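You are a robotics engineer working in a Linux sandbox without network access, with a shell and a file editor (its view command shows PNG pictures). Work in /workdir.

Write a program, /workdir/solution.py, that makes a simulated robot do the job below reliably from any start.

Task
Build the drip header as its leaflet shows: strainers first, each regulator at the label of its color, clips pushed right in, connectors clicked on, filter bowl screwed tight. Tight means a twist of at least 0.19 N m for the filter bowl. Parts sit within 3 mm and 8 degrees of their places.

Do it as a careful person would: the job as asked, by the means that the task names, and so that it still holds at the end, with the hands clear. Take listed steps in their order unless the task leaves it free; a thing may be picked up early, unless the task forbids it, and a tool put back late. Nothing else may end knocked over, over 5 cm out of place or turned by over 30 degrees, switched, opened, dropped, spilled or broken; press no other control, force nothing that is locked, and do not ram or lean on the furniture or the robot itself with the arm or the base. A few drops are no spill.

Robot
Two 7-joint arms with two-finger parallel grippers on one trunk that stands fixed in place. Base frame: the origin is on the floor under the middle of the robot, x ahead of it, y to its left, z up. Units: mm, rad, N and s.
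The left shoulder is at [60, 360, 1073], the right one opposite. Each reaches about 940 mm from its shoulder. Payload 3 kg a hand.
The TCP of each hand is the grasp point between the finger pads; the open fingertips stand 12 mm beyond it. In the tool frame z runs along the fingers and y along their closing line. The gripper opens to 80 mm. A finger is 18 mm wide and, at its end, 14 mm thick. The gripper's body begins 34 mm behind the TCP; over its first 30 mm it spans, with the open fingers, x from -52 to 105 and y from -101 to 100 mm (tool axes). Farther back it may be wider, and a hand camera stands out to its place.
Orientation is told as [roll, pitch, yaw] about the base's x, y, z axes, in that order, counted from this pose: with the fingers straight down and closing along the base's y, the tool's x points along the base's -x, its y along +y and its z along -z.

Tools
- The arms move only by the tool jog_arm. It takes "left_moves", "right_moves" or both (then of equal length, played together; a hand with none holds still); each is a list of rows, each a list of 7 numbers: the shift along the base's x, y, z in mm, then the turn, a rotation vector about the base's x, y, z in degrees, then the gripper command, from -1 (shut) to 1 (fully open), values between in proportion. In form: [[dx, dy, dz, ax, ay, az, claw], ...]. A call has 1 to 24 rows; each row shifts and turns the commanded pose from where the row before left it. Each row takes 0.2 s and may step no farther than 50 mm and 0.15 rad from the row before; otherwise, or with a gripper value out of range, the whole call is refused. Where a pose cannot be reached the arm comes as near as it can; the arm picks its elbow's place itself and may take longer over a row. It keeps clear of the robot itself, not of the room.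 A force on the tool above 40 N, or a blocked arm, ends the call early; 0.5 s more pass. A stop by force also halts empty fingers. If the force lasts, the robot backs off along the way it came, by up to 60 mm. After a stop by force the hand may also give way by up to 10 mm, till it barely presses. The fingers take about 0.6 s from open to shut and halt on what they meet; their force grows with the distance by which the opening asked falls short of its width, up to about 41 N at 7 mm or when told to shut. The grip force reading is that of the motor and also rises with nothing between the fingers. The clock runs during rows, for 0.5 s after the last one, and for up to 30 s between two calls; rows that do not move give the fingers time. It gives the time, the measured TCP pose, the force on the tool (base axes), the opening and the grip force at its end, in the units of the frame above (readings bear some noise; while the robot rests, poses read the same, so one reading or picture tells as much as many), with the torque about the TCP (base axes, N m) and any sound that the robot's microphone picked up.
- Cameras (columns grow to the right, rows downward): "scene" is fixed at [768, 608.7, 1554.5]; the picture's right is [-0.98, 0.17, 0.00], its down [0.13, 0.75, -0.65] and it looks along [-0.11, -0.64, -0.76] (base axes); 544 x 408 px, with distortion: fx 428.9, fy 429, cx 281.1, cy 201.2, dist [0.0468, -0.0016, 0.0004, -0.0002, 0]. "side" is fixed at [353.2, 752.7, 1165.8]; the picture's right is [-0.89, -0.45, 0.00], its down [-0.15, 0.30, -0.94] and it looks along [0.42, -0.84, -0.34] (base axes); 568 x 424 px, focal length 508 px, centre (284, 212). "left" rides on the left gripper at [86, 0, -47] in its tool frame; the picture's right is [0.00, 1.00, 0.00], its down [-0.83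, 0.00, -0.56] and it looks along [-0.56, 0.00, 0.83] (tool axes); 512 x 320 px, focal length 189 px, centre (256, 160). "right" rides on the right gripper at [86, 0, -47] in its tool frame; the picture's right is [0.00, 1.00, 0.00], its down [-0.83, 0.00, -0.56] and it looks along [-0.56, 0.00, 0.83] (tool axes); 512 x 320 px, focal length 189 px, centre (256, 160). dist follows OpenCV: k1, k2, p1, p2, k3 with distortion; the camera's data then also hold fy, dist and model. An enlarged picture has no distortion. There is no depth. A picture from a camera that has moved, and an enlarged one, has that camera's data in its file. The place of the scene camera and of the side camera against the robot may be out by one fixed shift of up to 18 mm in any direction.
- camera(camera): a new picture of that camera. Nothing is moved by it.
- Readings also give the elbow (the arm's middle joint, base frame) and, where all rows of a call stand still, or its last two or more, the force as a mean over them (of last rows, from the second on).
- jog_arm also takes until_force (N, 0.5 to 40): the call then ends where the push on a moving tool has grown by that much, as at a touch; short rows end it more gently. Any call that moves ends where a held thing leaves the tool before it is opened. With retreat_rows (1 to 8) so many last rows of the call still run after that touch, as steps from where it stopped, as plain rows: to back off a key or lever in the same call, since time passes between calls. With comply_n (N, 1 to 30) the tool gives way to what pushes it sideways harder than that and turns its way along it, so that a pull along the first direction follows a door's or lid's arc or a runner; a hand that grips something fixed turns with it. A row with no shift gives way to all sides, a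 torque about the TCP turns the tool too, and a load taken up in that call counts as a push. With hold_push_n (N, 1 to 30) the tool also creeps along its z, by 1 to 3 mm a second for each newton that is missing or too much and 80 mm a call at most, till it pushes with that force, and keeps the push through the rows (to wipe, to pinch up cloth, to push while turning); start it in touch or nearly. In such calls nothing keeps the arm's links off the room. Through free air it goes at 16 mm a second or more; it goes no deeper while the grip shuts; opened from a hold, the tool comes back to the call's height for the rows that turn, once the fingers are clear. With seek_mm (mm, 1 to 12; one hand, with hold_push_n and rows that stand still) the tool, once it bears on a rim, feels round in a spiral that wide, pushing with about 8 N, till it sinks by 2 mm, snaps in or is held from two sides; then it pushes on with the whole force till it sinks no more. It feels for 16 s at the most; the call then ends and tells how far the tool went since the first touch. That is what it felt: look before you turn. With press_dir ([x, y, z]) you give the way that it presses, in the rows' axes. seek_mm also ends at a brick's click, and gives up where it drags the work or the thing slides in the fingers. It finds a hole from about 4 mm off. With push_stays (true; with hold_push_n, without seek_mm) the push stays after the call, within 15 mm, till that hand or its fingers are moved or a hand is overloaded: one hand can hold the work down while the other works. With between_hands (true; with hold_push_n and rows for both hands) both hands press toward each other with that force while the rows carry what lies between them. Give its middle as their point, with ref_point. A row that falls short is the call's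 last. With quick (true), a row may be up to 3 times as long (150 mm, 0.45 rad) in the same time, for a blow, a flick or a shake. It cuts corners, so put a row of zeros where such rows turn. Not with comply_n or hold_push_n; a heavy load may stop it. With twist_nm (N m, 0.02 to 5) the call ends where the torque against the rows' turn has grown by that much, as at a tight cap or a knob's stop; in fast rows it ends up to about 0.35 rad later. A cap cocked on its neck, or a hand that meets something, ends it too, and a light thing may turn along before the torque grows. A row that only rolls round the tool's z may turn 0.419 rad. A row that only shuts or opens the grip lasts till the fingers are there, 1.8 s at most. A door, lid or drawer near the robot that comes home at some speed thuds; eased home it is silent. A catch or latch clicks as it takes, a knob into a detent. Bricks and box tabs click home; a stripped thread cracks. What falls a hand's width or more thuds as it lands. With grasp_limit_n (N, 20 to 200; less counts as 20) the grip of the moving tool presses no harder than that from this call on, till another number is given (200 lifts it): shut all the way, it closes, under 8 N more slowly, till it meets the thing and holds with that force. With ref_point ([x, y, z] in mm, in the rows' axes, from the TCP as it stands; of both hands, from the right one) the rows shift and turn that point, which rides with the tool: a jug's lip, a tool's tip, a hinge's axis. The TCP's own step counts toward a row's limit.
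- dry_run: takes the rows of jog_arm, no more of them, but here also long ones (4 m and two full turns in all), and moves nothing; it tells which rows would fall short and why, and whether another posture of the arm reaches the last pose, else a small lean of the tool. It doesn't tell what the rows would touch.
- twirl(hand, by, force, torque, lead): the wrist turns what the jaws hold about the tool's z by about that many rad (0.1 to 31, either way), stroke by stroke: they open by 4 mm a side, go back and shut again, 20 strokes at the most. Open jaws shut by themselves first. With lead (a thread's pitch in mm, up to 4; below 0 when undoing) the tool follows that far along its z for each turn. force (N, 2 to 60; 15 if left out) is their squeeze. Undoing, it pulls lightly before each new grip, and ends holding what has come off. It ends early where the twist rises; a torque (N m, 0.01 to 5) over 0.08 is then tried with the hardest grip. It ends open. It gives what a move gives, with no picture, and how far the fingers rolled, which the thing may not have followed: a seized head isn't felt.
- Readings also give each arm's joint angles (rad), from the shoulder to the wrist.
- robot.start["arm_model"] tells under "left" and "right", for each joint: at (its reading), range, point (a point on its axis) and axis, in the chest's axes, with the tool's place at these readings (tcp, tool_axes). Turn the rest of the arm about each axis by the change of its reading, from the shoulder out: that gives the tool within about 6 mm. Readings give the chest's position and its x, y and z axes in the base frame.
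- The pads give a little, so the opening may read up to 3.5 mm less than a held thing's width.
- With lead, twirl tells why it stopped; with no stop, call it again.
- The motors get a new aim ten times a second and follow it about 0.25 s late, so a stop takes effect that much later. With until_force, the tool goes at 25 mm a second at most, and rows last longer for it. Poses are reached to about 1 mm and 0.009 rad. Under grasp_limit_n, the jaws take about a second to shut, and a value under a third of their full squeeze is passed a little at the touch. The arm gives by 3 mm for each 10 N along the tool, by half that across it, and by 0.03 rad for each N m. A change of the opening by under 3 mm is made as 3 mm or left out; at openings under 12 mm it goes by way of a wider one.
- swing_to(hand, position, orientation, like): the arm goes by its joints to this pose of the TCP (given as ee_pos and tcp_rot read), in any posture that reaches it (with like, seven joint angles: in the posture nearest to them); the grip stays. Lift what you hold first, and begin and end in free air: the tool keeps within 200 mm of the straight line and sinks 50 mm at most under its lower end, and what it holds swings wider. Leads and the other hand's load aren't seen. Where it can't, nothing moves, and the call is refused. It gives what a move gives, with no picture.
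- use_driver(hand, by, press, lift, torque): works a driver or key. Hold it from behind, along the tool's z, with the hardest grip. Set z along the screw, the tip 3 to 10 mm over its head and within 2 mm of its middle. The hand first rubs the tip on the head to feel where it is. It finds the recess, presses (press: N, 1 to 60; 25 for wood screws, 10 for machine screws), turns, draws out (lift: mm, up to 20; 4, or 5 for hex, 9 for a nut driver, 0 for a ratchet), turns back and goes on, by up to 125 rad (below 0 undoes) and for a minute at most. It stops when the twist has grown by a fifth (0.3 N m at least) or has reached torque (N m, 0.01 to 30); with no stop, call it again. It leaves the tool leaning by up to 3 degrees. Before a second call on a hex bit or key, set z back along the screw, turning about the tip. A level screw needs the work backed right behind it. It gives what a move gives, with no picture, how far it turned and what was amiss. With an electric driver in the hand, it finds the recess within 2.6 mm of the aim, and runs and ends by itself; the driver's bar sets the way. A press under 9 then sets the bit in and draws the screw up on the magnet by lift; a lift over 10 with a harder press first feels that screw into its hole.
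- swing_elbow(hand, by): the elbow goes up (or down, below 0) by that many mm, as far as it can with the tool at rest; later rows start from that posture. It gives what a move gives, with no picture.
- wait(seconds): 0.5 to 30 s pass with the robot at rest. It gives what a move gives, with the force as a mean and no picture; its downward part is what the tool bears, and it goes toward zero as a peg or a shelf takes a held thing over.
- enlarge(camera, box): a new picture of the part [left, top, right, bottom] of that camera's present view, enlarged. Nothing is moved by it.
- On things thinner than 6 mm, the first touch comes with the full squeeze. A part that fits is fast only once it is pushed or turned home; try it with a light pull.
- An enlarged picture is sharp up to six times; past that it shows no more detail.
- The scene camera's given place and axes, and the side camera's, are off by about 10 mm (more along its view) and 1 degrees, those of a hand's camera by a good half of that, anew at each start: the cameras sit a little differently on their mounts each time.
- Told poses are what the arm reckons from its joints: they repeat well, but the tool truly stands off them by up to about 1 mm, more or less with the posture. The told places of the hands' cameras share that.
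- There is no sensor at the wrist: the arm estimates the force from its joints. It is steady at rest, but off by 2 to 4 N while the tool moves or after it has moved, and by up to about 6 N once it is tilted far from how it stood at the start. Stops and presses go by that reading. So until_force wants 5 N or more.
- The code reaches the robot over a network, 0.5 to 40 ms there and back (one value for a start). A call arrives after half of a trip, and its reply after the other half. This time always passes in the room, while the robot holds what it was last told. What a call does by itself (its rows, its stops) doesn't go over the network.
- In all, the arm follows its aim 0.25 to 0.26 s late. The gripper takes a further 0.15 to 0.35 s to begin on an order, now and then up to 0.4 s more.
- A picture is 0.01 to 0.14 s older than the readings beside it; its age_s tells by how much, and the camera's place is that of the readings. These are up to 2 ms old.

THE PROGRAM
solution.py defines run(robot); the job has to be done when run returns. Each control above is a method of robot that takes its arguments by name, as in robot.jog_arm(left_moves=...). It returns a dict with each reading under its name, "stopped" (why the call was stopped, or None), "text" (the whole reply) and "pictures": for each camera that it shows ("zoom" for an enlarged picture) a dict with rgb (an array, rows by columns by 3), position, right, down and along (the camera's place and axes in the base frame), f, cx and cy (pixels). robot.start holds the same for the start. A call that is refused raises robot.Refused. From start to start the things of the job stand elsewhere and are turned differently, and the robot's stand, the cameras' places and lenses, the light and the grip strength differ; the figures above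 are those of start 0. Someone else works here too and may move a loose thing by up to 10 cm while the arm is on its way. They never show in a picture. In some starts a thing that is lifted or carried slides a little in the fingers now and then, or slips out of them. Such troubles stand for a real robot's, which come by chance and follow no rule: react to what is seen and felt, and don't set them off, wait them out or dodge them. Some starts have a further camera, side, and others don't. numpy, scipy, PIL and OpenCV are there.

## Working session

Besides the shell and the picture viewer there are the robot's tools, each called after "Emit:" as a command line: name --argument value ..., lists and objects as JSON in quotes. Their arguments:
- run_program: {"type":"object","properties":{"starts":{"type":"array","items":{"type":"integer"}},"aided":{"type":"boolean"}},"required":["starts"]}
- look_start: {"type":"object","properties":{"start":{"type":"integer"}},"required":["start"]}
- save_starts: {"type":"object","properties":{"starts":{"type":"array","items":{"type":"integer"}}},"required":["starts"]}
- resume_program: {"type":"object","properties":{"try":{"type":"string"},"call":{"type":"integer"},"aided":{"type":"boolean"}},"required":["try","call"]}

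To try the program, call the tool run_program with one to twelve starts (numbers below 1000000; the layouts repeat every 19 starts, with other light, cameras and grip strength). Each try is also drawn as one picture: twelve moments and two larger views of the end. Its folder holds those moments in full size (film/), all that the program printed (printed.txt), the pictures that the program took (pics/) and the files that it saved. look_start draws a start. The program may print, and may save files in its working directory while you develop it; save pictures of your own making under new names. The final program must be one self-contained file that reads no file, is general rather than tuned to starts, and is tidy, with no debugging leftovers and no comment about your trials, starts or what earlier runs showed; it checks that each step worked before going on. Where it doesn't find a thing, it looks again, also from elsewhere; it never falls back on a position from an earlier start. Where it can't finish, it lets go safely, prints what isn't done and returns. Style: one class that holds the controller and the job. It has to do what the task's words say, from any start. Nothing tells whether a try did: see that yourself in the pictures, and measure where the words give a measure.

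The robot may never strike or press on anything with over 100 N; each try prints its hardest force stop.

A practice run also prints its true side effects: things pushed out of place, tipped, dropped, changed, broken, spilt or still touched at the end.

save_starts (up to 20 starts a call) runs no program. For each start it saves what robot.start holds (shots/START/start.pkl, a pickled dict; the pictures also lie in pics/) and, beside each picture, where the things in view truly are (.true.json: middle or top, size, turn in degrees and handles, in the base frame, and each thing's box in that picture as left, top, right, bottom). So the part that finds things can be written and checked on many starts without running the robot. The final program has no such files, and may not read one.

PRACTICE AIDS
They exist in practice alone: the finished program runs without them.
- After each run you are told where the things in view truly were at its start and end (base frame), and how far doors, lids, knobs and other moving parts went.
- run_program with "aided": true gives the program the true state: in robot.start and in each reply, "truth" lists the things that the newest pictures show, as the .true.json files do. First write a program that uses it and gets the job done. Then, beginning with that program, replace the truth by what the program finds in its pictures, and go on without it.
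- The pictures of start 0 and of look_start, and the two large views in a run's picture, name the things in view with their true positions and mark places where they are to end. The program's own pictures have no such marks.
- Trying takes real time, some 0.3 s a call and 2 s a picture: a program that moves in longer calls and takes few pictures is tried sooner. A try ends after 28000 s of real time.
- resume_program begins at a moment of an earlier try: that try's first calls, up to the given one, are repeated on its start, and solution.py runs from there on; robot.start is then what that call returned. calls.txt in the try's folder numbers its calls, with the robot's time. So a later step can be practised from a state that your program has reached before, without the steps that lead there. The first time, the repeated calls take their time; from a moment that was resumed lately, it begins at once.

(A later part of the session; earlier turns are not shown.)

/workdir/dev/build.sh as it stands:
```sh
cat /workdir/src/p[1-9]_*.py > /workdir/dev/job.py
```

Emit:
run_program --starts '[74,75,81,90,91]' --aided true

```text
start 74: the program ran to its end; ended at 1392 s after 671 calls; force stops 0; side effects: none; picture: runs/043_start74/film.png
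truly, at the start (base frame, mm): mesh strainer middle [670.0, 187.0, 769.0], turned -92.0 degrees; green flow regulator middle [897.0, -260.0, 777.0], turned -61.0 degrees; locking clip middle [636.0, 239.0, 749.0], turned 96.0 degrees; mesh strainer middle [617.0, 387.0, 769.0], turned 143.0 degrees; red flow regulator middle [723.0, -168.0, 781.0], turned -90.0 degrees; locking clip middle [608.0, 170.0, 749.0], turned -40.0 degrees; mesh strainer middle [720.0, 361.0, 769.0], turned 119.0 degrees; yellow flow regulator middle [918.0, -186.0, 777.0], turned -80.0 degrees; locking clip middle [661.0, 96.0, 749.0], turned -46.0 degrees; mesh strainer middle [674.0, 426.0, 769.0], turned 26.0 degrees; blue flow regulator middle [654.0, -307.0, 777.0], turned -67.0 degrees; locking clip middle [605.0, 32.0, 749.0], turned 77.0 degrees; filter screen middle [593.0, 327.0, 770.0], turned -21.0 degrees; hose connector middle [611.0, -32.0, 753.0], turned 50.0 degrees; hose connector middle [687.0, -106.0, 762.0], turned -69.0 degrees; hose connector middle [611.0, -189.0, 753.0], turned 172.0 degrees
truly, at the end (base frame, mm): mesh strainer middle [776.0, 15.0, 813.0], turned 83.0 degrees; green flow regulator middle [776.0, 145.0, 840.0], turned -62.0 degrees; locking clip middle [763.0, 145.0, 825.0], turned -90.0 degrees; mesh strainer middle [776.0, -50.0, 813.0], turned -68.0 degrees; red flow regulator middle [775.0, 80.0, 840.0], turned -86.0 degrees; locking clip middle [763.0, 14.0, 825.0], turned -90.0 degrees; mesh strainer middle [775.0, 144.0, 813.0], turned -109.0 degrees; yellow flow regulator middle [775.0, 15.0, 840.0], turned -41.0 degrees; locking clip middle [763.0, 81.0, 825.0], turned -90.0 degrees; mesh strainer middle [775.0, 80.0, 813.0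], turned -179.0 degrees; blue flow regulator middle [775.0, -50.0, 840.0], turned 132.0 degrees; locking clip middle [763.0, -50.0, 825.0], turned -89.0 degrees; filter screen middle [775.0, 234.0, 838.0], turned 152.0 degrees; hose connector middle [776.0, 145.0, 881.0], turned 85.0 degrees; hose connector middle [775.0, 15.0, 881.0], turned -84.0 degrees; hose connector middle [775.0, 80.0, 881.0], turned 98.0 degrees
Setback: the connector is not in the fingers
Setback: the right arm was stopped: stopped in row 5 (right hand): the held thing left the tool; the commanded pose is now the measured one
The drip header is built.

start 75: the program ran to its end; ended at 1372 s after 667 calls; force stops 0; side effects: none; picture: runs/043_start75/film.png
truly, at the start (base frame, mm): mesh strainer middle [618.0, 127.0, 769.0], turned 78.0 degrees; green flow regulator middle [899.0, -380.0, 777.0], turned -123.0 degrees; locking clip middle [631.0, 58.0, 749.0], turned 71.0 degrees; mesh strainer middle [667.0, 114.0, 769.0], turned 20.0 degrees; red flow regulator middle [723.0, -368.0, 781.0], turned -90.0 degrees; locking clip middle [661.0, -39.0, 749.0], turned -68.0 degrees; mesh strainer middle [684.0, 171.0, 769.0], turned 158.0 degrees; yellow flow regulator middle [802.0, -315.0, 777.0], turned -167.0 degrees; locking clip middle [623.0, -122.0, 749.0], turned -135.0 degrees; mesh strainer middle [644.0, 285.0, 769.0], turned -133.0 degrees; blue flow regulator middle [723.0, -432.0, 781.0], turned -90.0 degrees; locking clip middle [637.0, -196.0, 749.0], turned 81.0 degrees; filter screen middle [633.0, 197.0, 770.0], turned -44.0 degrees; hose connector middle [666.0, -305.0, 753.0], turned -140.0 degrees; hose connector middle [593.0, -366.0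, 753.0], turned -30.0 degrees; hose connector middle [662.0, -472.0, 753.0], turned 95.0 degrees
truly, at the end (base frame, mm): mesh strainer middle [775.0, -120.0, 813.0], turned -106.0 degrees; green flow regulator middle [774.0, -55.0, 840.0], turned -95.0 degrees; locking clip middle [763.0, -56.0, 825.0], turned -89.0 degrees; mesh strainer middle [775.0, -250.0, 813.0], turned -2.0 degrees; red flow regulator middle [775.0, -121.0, 840.0], turned 55.0 degrees; locking clip middle [762.0, -186.0, 825.0], turned -90.0 degrees; mesh strainer middle [774.0, -185.0, 813.0], turned 127.0 degrees; yellow flow regulator middle [775.0, -185.0, 840.0], turned 115.0 degrees; locking clip middle [762.0, -250.0, 825.0], turned -90.0 degrees; mesh strainer middle [775.0, -55.0, 813.0], turned 30.0 degrees; blue flow regulator middle [776.0, -250.0, 840.0], turned 67.0 degrees; locking clip middle [762.0, -120.0, 825.0], turned -90.0 degrees; filter screen middle [774.0, 35.0, 838.0], turned 134.0 degrees; hose connector middle [776.0, -250.0, 881.0], turned -160.0 degrees; hose connector middle [775.0, -121.0, 881.0], turned -162.0 degrees; hose connector middle [774.0, -55.0, 881.0], turned 80.0 degrees
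Setback: the clip is not where it was
Setback: the bowl is not in the fingers
The drip header is built.

start 81: the program ran to its end; ended at 1336 s after 659 calls; force stops 0; side effects: none; picture: runs/043_start81/film.png
truly, at the start (base frame, mm): mesh strainer middle [618.0, 148.0, 769.0], turned -48.0 degrees; green flow regulator middle [877.0, -350.0, 777.0], turned 45.0 degrees; locking clip middle [683.0, 108.0, 749.0], turned 50.0 degrees; mesh strainer middle [630.0, 190.0, 769.0], turned 167.0 degrees; red flow regulator middle [723.0, -268.0, 781.0], turned -90.0 degrees; locking clip middle [655.0, 43.0, 749.0], turned 75.0 degrees; mesh strainer middle [739.0, 317.0, 769.0], turned 166.0 degrees; yellow flow regulator middle [787.0, -268.0, 781.0], turned -90.0 degrees; locking clip middle [608.0, -42.0, 749.0], turned 140.0 degrees; mesh strainer middle [715.0, 265.0, 769.0], turned 94.0 degrees; blue flow regulator middle [723.0, -332.0, 781.0], turned -90.0 degrees; locking clip middle [571.0, -169.0, 749.0], turned 165.0 degrees; filter screen middle [730.0, 416.0, 770.0], turned 21.0 degrees; hose connector middle [641.0, -120.0, 753.0], turned 127.0 degrees; hose connector middle [636.0, -220.0, 753.0], turned 0.0 degrees; hose connector middle [585.0, -284.0, 753.0], turned -141.0 degrees
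truly, at the end (base frame, mm): mesh strainer middle [776.0, -20.0, 813.0], turned 126.0 degrees; green flow regulator middle [775.0, 46.0, 840.0], turned 46.0 degrees; locking clip middle [763.0, -150.0, 825.0], turned -90.0 degrees; mesh strainer middle [775.0, 45.0, 813.0], turned 157.0 degrees; red flow regulator middle [775.0, -20.0, 840.0], turned 20.0 degrees; locking clip middle [762.0, -86.0, 825.0], turned -89.0 degrees; mesh strainer middle [775.0, -151.0, 813.0], turned -138.0 degrees; yellow flow regulator middle [775.0, -85.0, 840.0], turned -159.0 degrees; locking clip middle [762.0, -20.0, 825.0], turned -90.0 degrees; mesh strainer middle [775.0, -85.0, 813.0], turned -141.0 degrees; blue flow regulator middle [775.0, -150.0, 840.0], turned 136.0 degrees; locking clip middle [763.0, 45.0, 825.0], turned -91.0 degrees; filter screen middle [775.0, 134.0, 838.0], turned 130.0 degrees; hose connector middle [775.0, -150.0, 881.0], turned -161.0 degrees; hose connector middle [775.0, 46.0, 881.0], turned 98.0 degrees; hose connector middle [775.0, -85.0, 881.0], turned 79.0 degrees
The drip header is built.

start 90: the program ran to its end; ended at 1555 s after 789 calls; force stops 1, the hardest at 40 N; side effects: none; picture: runs/043_start90/film.png
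truly, at the start (base frame, mm): mesh strainer middle [748.0, 128.0, 769.0], turned -1.0 degrees; green flow regulator middle [887.0, -332.0, 781.0], turned -90.0 degrees; locking clip middle [757.0, 194.0, 749.0], turned -11.0 degrees; mesh strainer middle [712.0, 249.0, 769.0], turned 168.0 degrees; red flow regulator middle [823.0, -268.0, 781.0], turned -90.0 degrees; locking clip middle [706.0, 26.0, 749.0], turned 74.0 degrees; mesh strainer middle [766.0, 314.0, 769.0], turned -111.0 degrees; yellow flow regulator middle [935.0, -230.0, 754.0], turned 180.0 degrees; locking clip middle [756.0, -33.0, 749.0], turned -84.0 degrees; mesh strainer middle [689.0, 403.0, 769.0], turned -69.0 degrees; blue flow regulator middle [839.0, -423.0, 777.0], turned 179.0 degrees; locking clip middle [682.0, -149.0, 749.0], turned -158.0 degrees; filter screen middle [677.0, 126.0, 770.0], turned -84.0 degrees; hose connector middle [779.0, -190.0, 753.0], turned -176.0 degrees; hose connector middle [705.0, -223.0, 753.0], turned -81.0 degrees; hose connector middle [716.0, -325.0, 753.0], turned 160.0 degrees
truly, at the end (base frame, mm): mesh strainer middle [875.0, -20.0, 813.0], turned -13.0 degrees; green flow regulator middle [875.0, 45.0, 840.0], turned -94.0 degrees; locking clip middle [863.0, 46.0, 825.0], turned -90.0 degrees; mesh strainer middle [874.0, -85.0, 813.0], turned 143.0 degrees; red flow regulator middle [875.0, -20.0, 840.0], turned -75.0 degrees; locking clip middle [863.0, -20.0, 825.0], turned -91.0 degrees; mesh strainer middle [875.0, -150.0, 813.0], turned -32.0 degrees; yellow flow regulator middle [875.0, -85.0, 840.0], turned 112.0 degrees; locking clip middle [863.0, -151.0, 825.0], turned -90.0 degrees; mesh strainer middle [875.0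, 45.0, 813.0], turned 89.0 degrees; blue flow regulator middle [875.0, -151.0, 840.0], turned -168.0 degrees; locking clip middle [863.0, -85.0, 825.0], turned -91.0 degrees; filter screen middle [875.0, 134.0, 838.0], turned 70.0 degrees; hose connector middle [875.0, -85.0, 881.0], turned 147.0 degrees; hose connector middle [875.0, 45.0, 881.0], turned 91.0 degrees; hose connector middle [875.0, -20.0, 881.0], turned 111.0 degrees
Setback: the header was not found
The drip header is built.

start 91: the program ran to its end; ended at 1208 s after 597 calls; force stops 1, the hardest at 40 N; side effects: none; picture: runs/043_start91/film.png
truly, at the start (base frame, mm): mesh strainer middle [723.0, 210.0, 769.0], turned 14.0 degrees; green flow regulator middle [935.0, -224.0, 777.0], turned -35.0 degrees; locking clip middle [623.0, 234.0, 749.0], turned 10.0 degrees; mesh strainer middle [746.0, 340.0, 769.0], turned -27.0 degrees; red flow regulator middle [758.0, -113.0, 777.0], turned 36.0 degrees; locking clip middle [659.0, 157.0, 749.0], turned -78.0 degrees; mesh strainer middle [666.0, 373.0, 769.0], turned -60.0 degrees; yellow flow regulator middle [940.0, -172.0, 777.0], turned 175.0 degrees; locking clip middle [700.0, 89.0, 749.0], turned 133.0 degrees; mesh strainer middle [638.0, 528.0, 769.0], turned 104.0 degrees; blue flow regulator middle [754.0, -301.0, 761.0], turned 5.0 degrees; locking clip middle [710.0, 0.0, 749.0], turned -93.0 degrees; filter screen middle [679.0, 214.0, 770.0], turned 179.0 degrees; hose connector middle [733.0, -44.0, 753.0], turned -116.0 degrees; hose connector middle [657.0, -106.0, 753.0], turned 47.0 degrees; hose connector middle [638.0, -203.0, 753.0], turned -152.0 degrees
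truly, at the end (base frame, mm): mesh strainer middle [825.0, -50.0, 813.0], turned -24.0 degrees; green flow regulator middle [824.0, 145.0, 840.0], turned -41.0 degrees; locking clip middle [812.0, -51.0, 825.0], turned -90.0 degrees; mesh strainer middle [825.0, 80.0, 813.0], turned 86.0 degrees; red flow regulator middle [825.0, 81.0, 840.0], turned 69.0 degrees; locking clip middle [813.0, 81.0, 825.0], turned -90.0 degrees; mesh strainer middle [825.0, 146.0, 813.0], turned 109.0 degrees; yellow flow regulator middle [825.0, 15.0, 840.0], turned -166.0 degrees; locking clip middle [812.0, 15.0, 825.0], turned -90.0 degrees; mesh strainer middle [825.0, 15.0, 813.0], turned -112.0 degrees; blue flow regulator middle [825.0, -51.0, 840.0], turned 125.0 degrees; locking clip middle [813.0, 145.0, 825.0], turned -89.0 degrees; filter screen middle [825.0, 235.0, 838.0], turned -6.0 degrees; hose connector middle [825.0, -51.0, 881.0], turned 81.0 degrees; hose connector middle [825.0, 145.0, 881.0], turned 102.0 degrees; hose connector middle [825.0, 15.0, 881.0], turned 119.0 degrees
The drip header is built.
```

```bash
cd /workdir && for s in 90 91; do grep -B7 -A4 "passed its limit" runs/043_start$s/log.txt | cut -c1-420; echo; done; head -12 runs/043_start90/log.txt | cut -c1-200; for r in runs/0{28,29,34,38,43}_*; do grep "^header" $r/log.txt | awk -v r=$r '{printf "%s:%.2f(%s) ", substr(r,15),$NF,$3}'; done
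```

```text
ERRAND 1311.5 insert bowl left 0.66 90.0 48 [810.16 355.16 766.89] [-0.   -0.71 -0.71] [ 0.66 -0.24 -0.71]
 hover [-2.98 -0.84 -1.18] [-0.    0.   -0.01] 0.58 0.86
 hover [-3.36 -0.95 -1.27] [-0.01  0.   -0.01] 0.65 0.89
 grip 48.0 40.1
 grip 48.0 39.8
 held [ 0.34  0.5  -0.06] [ 0.24  0.09 -0.25] 0.91
 base [ 0. -0.  0.] 0.0
  stop 1346.4 stopped in row 24 (left hand): the force on the tool passed its limit at 40 N (the readings are from after the stop); the commanded pose is now the me {'until_force': 8} 24 [ 0.02 -0.   -3.32 -0.01 -0.01  0.   -1.  ] [874.8 134.9 871.3] [ 0.67 -0.23 -0.7 ] [0.  1.6 1.8] [ 0.21  1.    0.09  1.37  0.12 -0.02 -0.24]
 eased 0.42 [0.  1.6 1.8]
 seated 0.9:0.60/0.90 5.7:0.54/0.80 10.1:0.51/0.71 15.2:0.52/0.68 [-0.3   0.58  0.88] [ 0.   -0.01  0.  ]
stroke 5.7 left 16 [ 0.71 -0.   -0.71] [ 0.18 -0.68 -0.71] -0.71
 turn 74.84 74.84 False [ 0.28 -0.08  0.64] []

ERRAND 984.1 insert bowl left 1.08 90.0 48 [897.87 385.16 765.66] [ 0.45 -0.55 -0.71] [ 0.66 -0.24 -0.71]
 hover [-0.68 -0.37 -0.15] [-0.01 -0.01 -0.  ] 0.52 0.9
 hover [-0.67 -0.49  0.52] [-0.02 -0.02 -0.  ] 0.57 0.94
 grip 48.4 35.0
 grip 48.4 35.1
 held [ 1.4   0.36 -2.08] [-0.23 -2.06  0.21] 0.92
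 base [ 0.  0. -0.] 0.0
  stop 1024.3 stopped in row 23 (left hand): the force on the tool passed its limit at 40 N (the readings are from after the stop); the commanded pose is now the me {'until_force': 8} 24 [ 0.    0.02 -3.3   0.    0.01  0.   -1.  ] [826.1 234.3 871.3] [ 0.64 -0.24 -0.73] [-2.3 -0.7  0.6] [ 0.11  0.81  0.18  1.6   1.08 -0.01 -1.25]
 eased 1.39 [-2.3 -0.7  0.6]
 seated 1.1:0.56/0.97 5.2:0.51/0.88 10.4:0.56/0.77 14.7:0.57/0.68 [-0.24  0.46  1.07] [-0.01 -0.01 -0.  ]
stroke 5.04 left 17 [ 0.34 -0.03 -0.94] [ 0.03 -0.34 -0.94] -0.34
 turn 80.11 80.11 False [0.17 0.15 0.13] []

header left 7 [875.25  44.79 739.96] 0.82
header right 7 [868.    49.06 745.09] 0.42
SETBACK 96.7 the header was not found
header left 8 [875.16  44.5  739.58] 0.82
header right 9 [875.66  44.01 739.43] 0.8
('green', 'red', 'yellow', 'blue')
rack [ 854.51 -299.9   739.51] 0.52 0.54
green regulator 1 [ 888. -333.  778.] 1.00 0.79/0.62
red regulator 1 [ 824. -269.  780.] 1.00 0.71/0.64
yellow regulator 1 [ 936. -230.  752.] 0.00 0.81/0.64
blue regulator 1 [ 839. -423.  776.] 1.00 0.76/0.70
connector 4 [ 706. -224.  753.] 0.00 0.68/0.62 [ 779. -191.  752.] 0.00 0.72/0.58 [ 716. -326.  752.] 0.00 0.73/0.56 [ 786. -333.  752.] 0.00 0.79/0.52
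29:0.87(9) 29:0.83(9) 39:0.88(9) 39:0.81(9) 43:0.84(9) 43:0.80(9) 45:0.85(9) 45:0.83(9) 52:0.85(7) 52:0.81(7) 72:0.86(10) 72:0.79(8) 21:0.85(11) 21:0.82(7) 22:0.87(7) 22:0.86(11) 23:0.88(7) 23:0.84(11) 25:0.87(9) 25:0.84(9) 30:0.88(9) 30:0.81(9) 35:0.86(9) 35:0.79(9) 37:0.86(7) 37:0.81(11) 50:0.81(11) 50:0.80(7) 38:0.81(9) 38:0.83(9) 40:0.82(11) 40:0.81(7) 41:0.87(7) 41:0.84(11) 42:0.86(7) 42:0.83(11) 44:0.88(9) 44:0.80(9) 56:0.86(7) 56:0.81(11) 69:0.84(11) 69:0.79(7) 71:0.85(7) 71:0.78(7) 46:0.86(9) 46:0.82(9) 47:0.86(9) 47:0.83(9) 48:0.86(9) 48:0.82(9) 49:0.85(9) 49:0.84(9) 51:0.87(9) 51:0.85(9) 54:0.82(9) 54:0.83(9) 55:0.83(11) 55:0.82(7) 58:0.87(9) 58:0.83(9) 74:0.82(11) 74:0.82(7) 75:0.87(7) 75:0.84(11) 81:0.87(9) 81:0.82(9) 90:0.82(7) 90:0.42(7) 90:0.82(8) 90:0.80(9) 91:0.85(10) 91:0.83(7) 
```

```bash
cd /workdir && grep -n "def press" -A32 src/p9_job.py && grep -n "def push_home" -A60 src/p9_job.py
```

```text
75:    def press(self, hand, goal, force):
76-        """Goes slowly toward a pose till the push has grown by a force; returns whether it has."""
77-        step = max(1.5, apart(self.tool(hand), goal)[0] / 21)
78-        return bool(self.jog(hand, self.rows(hand, [goal], step, 0.03) + self.rest(hand, 2), until_force=force))
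79-
80-    def set_opening(self, hand, opening):
81-        self.openings[hand] = opening
82-        self.jog(hand, self.rest(hand, 4))
83-
84-    def travel(self, hand, pose, offset=(0, 0, 0), opening=None):
85-        """Takes a hand up, over everything along the way of its joints, and down to an offset from a pose."""
86-        if hand not in self.unparked:
87-            self.park()
88-        self.unparked.add(hand)
89-        opening = self.openings[hand] if opening is None else opening
90-        arm, start, goal = self.arms[hand], self.tool(hand), shifted(*offset) @ pose
91-        postures = np.linspace(self.readings[hand + "_joint angles"], inverse(arm, pose[None])[0][0], 50)
92-        path = shifted(*np.linspace(0, offset, 50).T) @ forward(arm, postures)[0]
93-        path[0], path[-1] = start, goal
94-        bulk = hand_points(max(self.readings[hand + "_opening"], opening))
95-        if self.held and self.held.hand == hand:
96-            bulk = np.r_[bulk, placed(self.held.pose, self.held.body.corners)]
97-        heights = widened(relief(self.terrain, self.fixed + self.loose), 20)
98-        level = (path[:, 2, 3] + overlap(heights, path, bulk)).max() + 18
99-        path[:, 2, 3] = np.maximum(np.linspace(start[2, 3], goal[2, 3], len(path)), level)
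100-        if level > start[2, 3] + 1:
101-            self.move(hand, path[0])
102-        self.openings[hand] = opening
103-        self.move(hand, *path[1:])
104-        if level > goal[2, 3] + 1:
105-            self.move(hand, goal)
106-
107-    def park(self):
484:    def push_home(self, seat):
485-        """Eases the held part past the rim, then pushes it; returns whether it is in far enough to be let go."""
486-        hand, kind = self.held.hand, self.held.part.kind
487-        self.press(hand, self.holding_at(seat, kind.short), 8)
488-        log(" eased", shortfall(kind, self.held_pose(), seat), np.array(self.readings[hand + "_force"]))
489-        for _ in range(2):
490-            if kind.push and shortfall(kind, self.held_pose(), seat) < kind.entered:
491-                self.press(hand, self.holding_at(seat, -kind.push), kind.push)
492-                log(" pushed", shortfall(kind, self.held_pose(), seat), np.array(self.readings[hand + "_force"]), [l for l in self.readings["text"].split("\n") if "heard" in l])
493-            if shortfall(kind, self.held_pose(), seat) < 2:
494-                break
495-        return shortfall(kind, self.held_pose(), seat) < min(kind.entered, kind.short + 12)
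496-
497-    def insert(self, errand):
498-        """Takes a part to its place, lines it up, pushes it home and lets go."""
499-        hand, part, kind = errand.hand, errand.part, errand.part.kind
500-        self.fetch(errand)
501-        self.travel(hand, errand.drop, (kind.short - kind.clear) * kind.way)
502-        sideways = (errand.drop @ inverted(errand.grip.pose))[:3, [axis for axis in (0, 2, 1) if not kind.way[axis]]]
503-        for nudge in NUDGES:
504-            seat = shifted(*sideways @ nudge) @ self.sight_seat(errand.place, self.sight_held())
505-            self.move(hand, self.holding_at(seat, kind.clear - 5), within=0.4)
506-            if self.push_home(seat):
507-                self.let_go()
508-                require(self.confirm(errand), f"the {part.name} is not at its place")
509-                return
510-            self.move(hand, self.holding_at(seat, kind.clear), step=10)
511-        raise RuntimeError(f"the {part.name} does not go into its place")
512-
513-    def sight_mounted(self, hand, part, seat):
514-        """The best fit of a part at a seat, or on the way into it, in new pictures from two places."""
515-        views = [self.look(hand, middle(part.body, seat), 2.5)]
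516-        self.jog(hand, self.rows(hand, [shifted(-45, 0, 20) @ self.tool(hand)], 25, 0.1) + self.rest(hand))
517-        views.append(self.look(hand, middle(part.body, seat), 2.5))
518-        fits = [appraised(part.body, seat @ shifted(*-gap * part.kind.way), views, freedom(1.5, 3, 2, 2),
519-                          (3, 2, 1.5, 1, 1), self.others(part)) for gap in (0, 5, 10, 15)]
520-        dump("seated", part.name, seat, views, self.others(part))
521-        log(" seated", *[f"{shortfall(part.kind, fit.pose, seat):.1f}:{fit.colours:.2f}/{fit.edges:.2f}" for fit in fits], *difference(seat, fits[0].pose))
522-        return max(fits, key=lambda fit: fit.merit - abs(shortfall(part.kind, fit.pose, seat)) / 100)
523-
524-    def confirm(self, errand):
525-        """Looks whether a part is at its place, and takes hold again of one that stands short of its seat."""
526-        hand, part, place = errand.hand, errand.part, errand.place
527-        seat = self.headers[hand] @ place.seat
528-        for _ in range(3):
529-            fit = self.sight_mounted(hand, part, seat)
530-            gap = shortfall(part.kind, fit.pose, seat)
531-            if fit.edges < 0.5 or fit.colours < 0.13:
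532-                return False
533-            if gap < part.kind.short + 2.5:
534-                part.pose = self.header.pose @ place.seat
535-                self.fixed.append(part)
536-                self.places = [other for other in self.places if other is not place]
537-                return True
538-            part.pose = seat @ shifted(*-gap * part.kind.way)
539-            pose = part.pose @ inverted(errand.target) @ errand.drop
540-            self.move(hand, shifted(z=70) @ pose, shifted(z=35) @ pose, within=0.6)
541-            self.grasp(errand, pose)
542-            self.push_home(seat)
543-            self.let_go()
544-        raise RuntimeError(f"the {part.name} stands short of its seat")
```

```bash
cd /workdir && cat dev/final.py && cat dev/ship.sh && cat dev/exp.sh && ls runs | tail -20 && wc -l src/*.py
```

```text
import glob,re,ast,builtins
text=''.join(open(f).read() for f in sorted(glob.glob('/workdir/src/p[1-9]_*.py')) if 'p8' not in f)
text=''.join(l for l in text.splitlines(True) if not re.match(r'\s*(log|dump|save)\(',l))
tree=ast.parse(text)
loads={n.id for n in ast.walk(tree) if isinstance(n,ast.Name) and isinstance(n.ctx,ast.Load)}|{n.attr for n in ast.walk(tree) if isinstance(n,ast.Attribute) and isinstance(n.ctx,ast.Load)}
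for n in ast.walk(tree):
    if isinstance(n,ast.FunctionDef):
        if n.name not in loads and n.name not in('run','__init__'): print('unused function',n.name)
        L={m.id for m in ast.walk(n) if isinstance(m,ast.Name) and isinstance(m.ctx,ast.Load)}
        for v in {m.id for m in ast.walk(n) if isinstance(m,ast.Name) and isinstance(m.ctx,ast.Store)}|{a.arg for a in n.args.args}:
            if v not in L and v not in('_','self'): print('unused',v,'in',n.name)
for n in tree.body:
    if isinstance(n,ast.Assign):
        for m in ast.walk(n.targets[0]):
            if isinstance(m,ast.Name) and m.id not in loads: print('unused',m.id)
for i,l in enumerate(text.splitlines()):
    if len(l)>120: print('long',i+1)
open('/workdir/solution.py','w').write(text); print(len(text.splitlines()),'lines')
sh /workdir/dev/build.sh; cp /workdir/dev/job.py /workdir/solution.py; python3 -c "import ast;ast.parse(open('/workdir/solution.py').read())"
# usage: exp.sh experiment.py  (solution.py = job + loader + experiment)
sh /workdir/dev/build.sh; cat /workdir/dev/job.py /workdir/dev/resume.py $1 > /workdir/solution.py
041_start67
041_start68
041_start70
042_start73
042_start74
042_start75
042_start77
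042_start78
042_start80
042_start81
042_start83
042_start86
042_start88
042_start90
042_start91
043_start74
043_start75
043_start81
043_start90
043_start91
  150 src/p1_geometry.py
   97 src/p2_shapes.py
  149 src/p3_things.py
  350 src/p4_vision.py
   75 src/p5_room.py
   28 src/p8_dev.py
  661 src/p9_job.py
 1510 total
```

```bash
cd /workdir && sed -n 1,330p src/p9_job.py
```

```text
# ---------------------------------------------------------------- the job

SIDES = {"left": 1, "right": -1}
BENCH = 740.0
STATIONS = ((585, 460), (745, 460), (745, 280), (745, 90), (585, 90), (585, 280))
OUTLOOKS = ((-15, 12, -1), (-65, 10, -1), (30, 10, -1), (-15, 35, -1), (-45, 45, 1))
NUDGES = ((0, 0), (0, 0), (1.5, 0), (-1.5, 0), (3, 0), (-3, 0), (0, 1.5), (0, -1.5), (4.5, 0), (-4.5, 0))
THREAD_DEPTH, TIGHT_TWIST = 9.0, 0.45
PATIENCE = 15


class DripHeaderJob:
    """The controller of both arms, and the job that they do."""

    def __init__(self, robot):
        self.robot, self.troubles = robot, (RuntimeError, ValueError, robot.Refused)
        self.readings = dict(robot.start)
        self.arms = {hand: arm_model(robot.start, hand) for hand in SIDES}
        self.openings = {hand: robot.start[hand + "_opening"] for hand in SIDES}
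        self.cameras = {hand: Record(mount=TOLD_MOUNT, tint=None) for hand in SIDES}
        self.unparked = set(SIDES)
        self.bench = BENCH
        self.terrain, self.bare = np.full(MAP_SIZE, BENCH + 100, np.float32), None
        self.header, self.headers = None, {}
        self.fixed, self.loose, self.places = [], [], []
        self.held, self.surveyed, self.mishaps = None, False, []

    # ------------------------------------------------------------ motion

    def tool(self, hand):
        pose = shifted(*self.readings[hand + "_ee_pos"])
        pose[:3, :3] = Rotation.from_euler("xyz", self.readings[hand + "_tcp_rot"]).as_matrix()
        return pose @ leaning(0, 0, -1)

    def rows(self, hand, poses, step, turn):
        """Rows for jog_arm that lead through the poses, at most step mm and turn rad each."""
        poses = np.array([self.tool(hand), *poses])
        shifts, turns = difference(poses[:-1], poses[1:])
        lengths = np.maximum(np.linalg.norm(shifts, axis=1) / step, np.linalg.norm(turns, axis=1) / turn)
        marks = np.r_[0, np.cumsum(lengths + 1e-6)]
        stops = np.linspace(0, marks[-1], int(np.ceil(marks[-1])) + 1)
        leg = np.clip(np.searchsorted(marks, stops) - 1, 0, len(lengths) - 1)
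        share = ((stops - marks[leg]) / np.diff(marks)[leg])[:, None]
        path = rotated(share * turns[leg]) @ poses[leg]
        path[:, :3, 3] = poses[leg, :3, 3] + share * shifts[leg]
        shifts, turns = difference(path[:-1], path[1:])
        return np.c_[shifts, np.degrees(turns), np.full(len(shifts), self.rest(hand)[0][6])].tolist()

    def rest(self, hand, count=1):
        return [[0.0] * 6 + [float(np.clip(self.openings[hand] / 40 - 1, -1, 1))]] * count

    def jog(self, hand, rows, **options):
        """Plays rows; returns why they were stopped, if they were."""
        for some in batches(rows, 24):
            self.readings.update(self.robot.jog_arm(**{hand + "_moves": some}, **options))
            if self.readings["stopped"]:
                log("  stop", self.readings["time"], self.readings["stopped"][:150], options, len(some), np.array(some[0]), self.tool(hand)[:3, 3], self.tool(hand)[:3, 2], np.array(self.readings[hand + "_force"]), np.array(self.readings[hand + "_joint angles"])) if "asked" not in self.readings["stopped"] else 0
                break
        return self.readings["stopped"]

    def move(self, hand, *poses, step=40, within=3.0):
        """Goes through free air by way of the poses, more gently with a part in the fingers."""
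        step = min(step, 20) if self.held else step
        for _ in range(3):
            stop = self.jog(hand, self.rows(hand, poses, step, 0.14) + self.rest(hand))
            require(not stop, f"the {hand} arm was stopped: {stop}")
            distance, angle = apart(self.tool(hand), poses[-1])
            if distance < within and angle < within:
                return
            poses = poses[-1:]
        require(distance < 4 and angle < 4, f"the {hand} arm fell short")

    def press(self, hand, goal, force):
        """Goes slowly toward a pose till the push has grown by a force; returns whether it has."""
        step = max(1.5, apart(self.tool(hand), goal)[0] / 21)
        return bool(self.jog(hand, self.rows(hand, [goal], step, 0.03) + self.rest(hand, 2), until_force=force))

    def set_opening(self, hand, opening):
        self.openings[hand] = opening
        self.jog(hand, self.rest(hand, 4))

    def travel(self, hand, pose, offset=(0, 0, 0), opening=None):
        """Takes a hand up, over everything along the way of its joints, and down to an offset from a pose."""
        if hand not in self.unparked:
            self.park()
        self.unparked.add(hand)
        opening = self.openings[hand] if opening is None else opening
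        arm, start, goal = self.arms[hand], self.tool(hand), shifted(*offset) @ pose
        postures = np.linspace(self.readings[hand + "_joint angles"], inverse(arm, pose[None])[0][0], 50)
        path = shifted(*np.linspace(0, offset, 50).T) @ forward(arm, postures)[0]
        path[0], path[-1] = start, goal
        bulk = hand_points(max(self.readings[hand + "_opening"], opening))
        if self.held and self.held.hand == hand:
            bulk = np.r_[bulk, placed(self.held.pose, self.held.body.corners)]
        heights = widened(relief(self.terrain, self.fixed + self.loose), 20)
        level = (path[:, 2, 3] + overlap(heights, path, bulk)).max() + 18
        path[:, 2, 3] = np.maximum(np.linspace(start[2, 3], goal[2, 3], len(path)), level)
        if level > start[2, 3] + 1:
            self.move(hand, path[0])
        self.openings[hand] = opening
        self.move(hand, *path[1:])
        if level > goal[2, 3] + 1:
            self.move(hand, goal)

    def park(self):
        for hand in sorted(self.unparked):
            self.travel(hand, shifted(430, 520 * SIDES[hand], 1060) @ leaning(0, 20, -1))
            self.unparked.remove(hand)

    # ------------------------------------------------------------ sight

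    def look(self, hand, target=None, zoom=1.36):
        """A picture by a hand's camera: around a target, or of all that lies ahead of the fingers."""
        tool, camera = self.tool(hand), self.cameras[hand]
        view = Record(hand=hand, tool=tool, camera=camera, f=189, centre=FILM / 2)
        spot = np.array([256, 0]) if target is None else project(view, target[None])[0][0]
        corner = np.clip(spot - FILM / zoom / 2, 0, FILM - FILM / zoom - 0.01)
        box = np.r_[corner, corner + FILM / zoom].tolist()
        picture = self.robot.enlarge(camera=hand, box=box)["pictures"]["zoom"]
        view.rgb, view.f, view.centre = picture["rgb"], picture["f"], np.array([picture["cx"], picture["cy"]])
        view.smooth = cv2.GaussianBlur(view.rgb.astype(np.float32), (0, 0), 0.7)
        gap = shifted(y=self.readings[hand + "_opening"] / 2)
        view.own_hand = [Record(body=FINGER, pose=tool @ gap), Record(body=FINGER, pose=tool @ turned("z", 180) @ gap),
                         Record(body=PALM, pose=tool)]
        view.open = ~np.any([silhouette(view, each.body.pieces, each.pose, 1) for each in view.own_hand], 0)
        if camera.tint is not None:
            view.evidence = colour_evidence(view)
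        return view

    def vantage(self, hand, target, orientation, distances):
        """A free pose of the tool, so turned, whose camera looks at a target from the first distance that will do."""
        camera = orientation @ self.cameras[hand].mount
        poses = shifted(*(target - np.outer(distances, camera[:3, 2]) - camera[:3, 3]).T) @ orientation
        heights = widened(relief(self.terrain, self.fixed + self.loose), 20)
        fit = (inverse(self.arms[hand], poses)[1] < 4) & (overlap(heights, poses, hand_points(80)) < -10)
        return poses[fit.argmax()] if fit.any() else None

    def scan(self, offset):
        """Pictures of the whole bench from above, each hand taking its own side."""
        views = []
        for (hand, side), (x, y) in product(SIDES.items(), STATIONS):
            station = shifted(x + offset, side * (y - offset), 953 + abs(offset) / 2)
            self.travel(hand, station @ leaning(-10 * side * (y > 400), 34), opening=80)
            views.append(self.look(hand))
        return views

    def find_header(self, views):
        """Finds the header, fits each hand's camera to it, and reads the colours of its labels."""
        body = header_shape(["label"] * len(SOCKETS))
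        x, y, yaw = (axis.ravel() for axis in np.meshgrid(range(650, 1000, 30), range(-250, 400, 40), (-20, 0, 20)))
        middle_views = [view for view in views if abs(view.tool[1, 3]) < 350]
        rough = climb(body, shifted(x, y, BENCH) @ turned("z", yaw), middle_views, freedom(20, 8), 8)
        close = []
        for hand, side in SIDES.items():
            target = placed(rough, np.array([[-10, np.clip(100 * side - rough[1, 3], -150, 20), 50]]))[0]
            own = [view for view in views if view.hand == hand and support(body, rough[None], [view])[0][0] > 12000]
            for azimuth, tilt, camera_side in OUTLOOKS:
                pose = self.vantage(hand, target, leaning(side * azimuth, tilt, camera_side), range(230, 400, 20))
                if pose is not None:
                    self.travel(hand, pose)
                    own.append(self.look(hand, target, 2))
            guesses = [climb(body, rough[None], [view], freedom(8, 0), 7) for view in own]
            self.headers[hand], edges = fit_edges(body, rough, own, freedom(10, 2, 10),
                                                  (3, 3, 2.5, 2, 2, 1.5, 1.5, 1, 1), (), self.cameras[hand], guesses)
            log("header", hand, len(own), self.headers[hand][:3, 3], edges)
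            require(edges > 0.62, "the header was not found")
            close += own
        left, right = self.headers.values()
        pose = nudged(left, np.hstack(difference(left, right)) / 2, left[:3, 3])
        labels = max(permutations(LABEL_COLOURS), key=lambda order: sum(
            sampled(view.evidence, *project(view, placed(pose, label_points(y)))[::2], CHANNELS.index(colour)).sum()
            for view in close for y, colour in zip(SOCKETS, order)))
        self.header, self.bench = Record(name="header", body=header_shape(labels), pose=pose), pose[2, 3]
        steps = [[("strainer", y) for y in SOCKETS], [(label + " regulator", y) for label, y in zip(labels, SOCKETS)],
                 [("clip", y) for y in SOCKETS], [("connector", y) for y in SOCKETS],
                 [("screen", FILTER)], [("bowl", FILTER)]]
        self.places = [Record(name=name, step=number, seat=shifted(KINDS[name].seat[0], y, KINDS[name].seat[1]))
                       for number, step in enumerate(steps) for name, y in step]
        self.fixed = [self.header]
        log(labels)

    def get_bearings(self, offset):
        """Finds the header, the rack and the parts."""
        self.park()
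        views = self.scan(offset)
        for hand, camera in self.cameras.items():
            camera.tint = bench_tint([view for view in views if view.hand == hand])
        for view in views:
            view.evidence = colour_evidence(view)
        self.find_header(views)
        for view in views:
            explain(view, self.header)
        for fit in find(RACK, [STANDING], 1, views, np.full(MAP_SIZE, self.bench), self.fixed, loose=False):
            self.fixed.append(Record(name="rack", body=RACK, pose=fit.pose))
            log("rack", fit.pose[:3, 3], fit.colours, fit.edges)
        self.take_stock(views)

    def take_stock(self, views):
        """Finds every part that is still to be mounted, and the room that the hands have."""
        for view in views:
            set_aside(view, self.fixed, self.bench)
        self.bare, self.terrain = chart(views, self.bench)
        floor = relief(np.full(MAP_SIZE, self.bench, np.float32), self.fixed).clip(max=self.bench + 17)
        self.loose, self.surveyed = [], True
        for name, kind in KINDS.items():
            count = sum(place.name == name for place in self.places)
            if count:
                fits = find(kind.body, kind.rests, count, views, floor, self.fixed + self.loose)
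                self.loose += [thing(name, self.grounded(fit)) for fit in fits]
                for view, fit in product(views, fits):
                    explain(view, fit)
                log(name, count, *[f"{middle(kind.body, f.pose).round()} {f.pose[2, 2]:.2f} {f.colours:.2f}/{f.edges:.2f}" for f in fits])

    def grounded(self, fit):
        """A fitted pose, set onto the bench if it nearly touches that."""
        gap = placed(fit.pose, fit.body.corners)[:, 2].min() - self.bench
        return shifted(z=-gap * (gap < 2)) @ fit.pose

    def others(self, skipped):
        return [each for each in self.fixed + self.loose if each is not skipped]

    # ------------------------------------------------------------ plans

    def reliefs(self, skipped=None):
        heights = relief(self.terrain, self.others(skipped))
        return [widened(heights, margin) for margin in (1, 4, 8)]

    def holds(self, kind, poses, reliefs, wanted=True):
        """For each pose of a part, each hand and each wanted grip: the least cost of the hold, and the tool's pose."""
        tools = spins(kind.body, poses)[:, None] @ np.array([grip.pose for grip in kind.grips])[:, None]
        slants = np.multiply([grip.slant for grip in kind.grips], wanted)[:, None]
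        level = (np.abs(tools[..., 2, 1]) < slants) & (tools[..., 2, 2] < -0.3)
        costs = np.full((len(SIDES), *level.shape), np.inf)
        for index in np.flatnonzero(level.any((0, 2))):
            some = level[:, index]
            costs[:, :, index][:, some] = crowding(reliefs, tools[:, index][some], kind.grips[index])
        for arm, cost in zip(self.arms.values(), costs):
            cost[np.isfinite(cost)] += strains(arm, tools[np.isfinite(cost)])
        for hand, pose in self.mishaps:
            near = np.linalg.norm(tools[..., :3, 3] - pose[:3, 3], axis=-1) < 30
            costs[list(SIDES).index(hand)] += 4 * (near & ((tools[..., :3, :3] * pose[:3, :3]).sum((-2, -1)) > 2.75))
        costs = costs.swapaxes(0, 1)
        best = tools[np.arange(len(poses))[:, None, None], np.arange(len(kind.grips)), costs.argmin(-1)]
        return costs.min(-1) + [grip.cost / 2 for grip in kind.grips], best

    def spare_poses(self, kind, near, skipped):
        """Poses in which a part can rest on the bare bench, well away from all else."""
        free = (self.bare > 0) & (relief(self.terrain, self.others(skipped)) < self.bench + 1)
        room = cv2.distanceTransform(np.uint8(free), cv2.DIST_L2, 3)[::20, ::20]
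        spots = np.argwhere(room > 0) * 20 + MAP_ORIGIN
        ranks = np.linalg.norm(spots - near[:2], axis=1) - 8 * np.minimum(room[room > 0], 70)
        chosen = []
        for spot in spots[np.argsort(ranks)]:
            if len(chosen) < 12 and all(np.linalg.norm(spot - other) > 55 for other in chosen):
                chosen.append(spot)
        ways = np.concatenate([yawed(kind.body, rest, 30) for rest in kind.rests])
        return (shifted(*np.transpose(chosen), self.bench)[:, None] @ ways).reshape(-1, 4, 4)

    def errand(self, deed, part, grips, picks, drops, targets, onward=0):
        """The cheapest way to take a part to one of the targets, given the holds at both ends."""
        costs = picks[0] + drops[0] + onward
        target, arm, grip = np.unravel_index(costs.argmin(), costs.shape)
        return Record(deed=deed, cost=costs.min(), part=part, hand=list(SIDES)[arm], grip=grips[grip], place=None,
                      pick=picks[1][0, arm, grip], drop=drops[1][target, arm, grip], target=targets[target])

    def picks(self, part):
        return self.holds(part.kind, part.pose[None], self.reliefs(part))

    def plan(self, places):
        """The next errand: a part straight to the most awkward of the places, else to where it can be taken anew."""
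        reliefs, wishes = self.reliefs(), []
        for place in places:
            kind = KINDS[place.name]
            target = self.header.pose @ place.seat @ shifted(*-kind.short * kind.way)
            before = np.linspace(0, kind.clear, 1 if kind.body.round else 5)
            costs, tools = self.holds(kind, target @ shifted(*np.outer(-kind.way, before)), reliefs)
            wishes.append((place, target[None], (costs.max(0, keepdims=True), tools[:1])))
        wishes.sort(key=lambda wish: -np.sort(wish[2][0].min(1).ravel())[:8].clip(max=20).sum())
        for place, target, drops in wishes:
            parts = [(part, self.picks(part)) for part in self.loose if part.name == place.name]
            errands = [self.errand(self.insert, part, part.kind.grips, picks, drops, target) for part, picks in parts]
            for errand in errands:
                errand.place = place
            for part, picks in sorted(parts, key=lambda pair: pair[1][0].min()):
                if min(errand.cost for errand in errands) > 9 and np.isfinite(picks[0].min() + drops[0].min()):
                    errands.append(self.detour(part, picks, drops, target[0]))
            if errands and np.isfinite(min(errand.cost for errand in errands)):
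                return min(errands, key=lambda errand: errand.cost)
        names = sorted({place.name for place in places})
        for errand in (errand for part in self.loose if part.name in names for errand in self.remedies(part)):
            if np.isfinite(errand.cost):
                return errand
        raise RuntimeError(f"no {' or '.join(names)} was found that can be taken to its place")

    def detour(self, part, picks, drops, target):
        """The errand that lays a part out so that it can then be taken to its target."""
        spare, reliefs = self.spare_poses(part.kind, (part.pose + target)[:3, 3] / 2, part), self.reliefs(part)
        stays = self.holds(part.kind, spare, reliefs, cheapest(picks, 12))
        fit = np.isfinite(picks[0] + stays[0]).any((1, 2))
        onward = np.full((len(spare), 1, 1), np.inf)
        onward[fit] = (self.holds(part.kind, spare[fit], reliefs, cheapest(drops, 30))[0] + drops[0]).min(
            (1, 2), keepdims=True)
        return self.errand(self.set_down, part, part.kind.grips, picks, stays, spare, onward + 2)

    def remedies(self, part):
        """Errands that may help with a part for which there is no way to its place."""
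        yield self.turning_over(part)
        costs, tools = self.holds(part.kind, part.pose[None], [widened(relief(self.terrain, self.fixed), 2)] * 3)
        best = np.unravel_index(costs.argmin(), costs.shape)
        bulk = hand_points(part.kind.grips[best[2]].opening)
        for other in self.loose if np.isfinite(costs[best]) else []:
            alone = widened(relief(np.zeros_like(self.terrain), [other]), 3)
            if other is not part and overlap(alone, tools[best][None], bulk) > -1:
                yield self.clearing(other, 3 * other.pose[:3, 3] - 2 * part.pose[:3, 3])
        skin = placed(part.pose, part.body.points)
        top = skin[skin[:, 2] > skin[:, 2].max() - 3]
        for spot in (top.mean(0), 0.25 * top.mean(0) + 0.75 * top[top[:, 0].argmin()]):
            yield self.dragging(part, np.r_[spot[:2], top[:, 2].max()])

    def clearing(self, part, toward):
        """The errand that puts a part down elsewhere."""
        picks, spare = self.picks(part), self.spare_poses(part.kind, toward, None)
        stays = self.holds(part.kind, spare, self.reliefs(), cheapest(picks, 12))
        return self.errand(self.set_down, part, part.kind.grips, picks, stays, spare)

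    def turning_over(self, part):
        """The errand that lets a part go on the bare bench, turned as nearly upright as a hand can hold it."""
        picks, heights = self.picks(part), self.reliefs(part)[-1]
```

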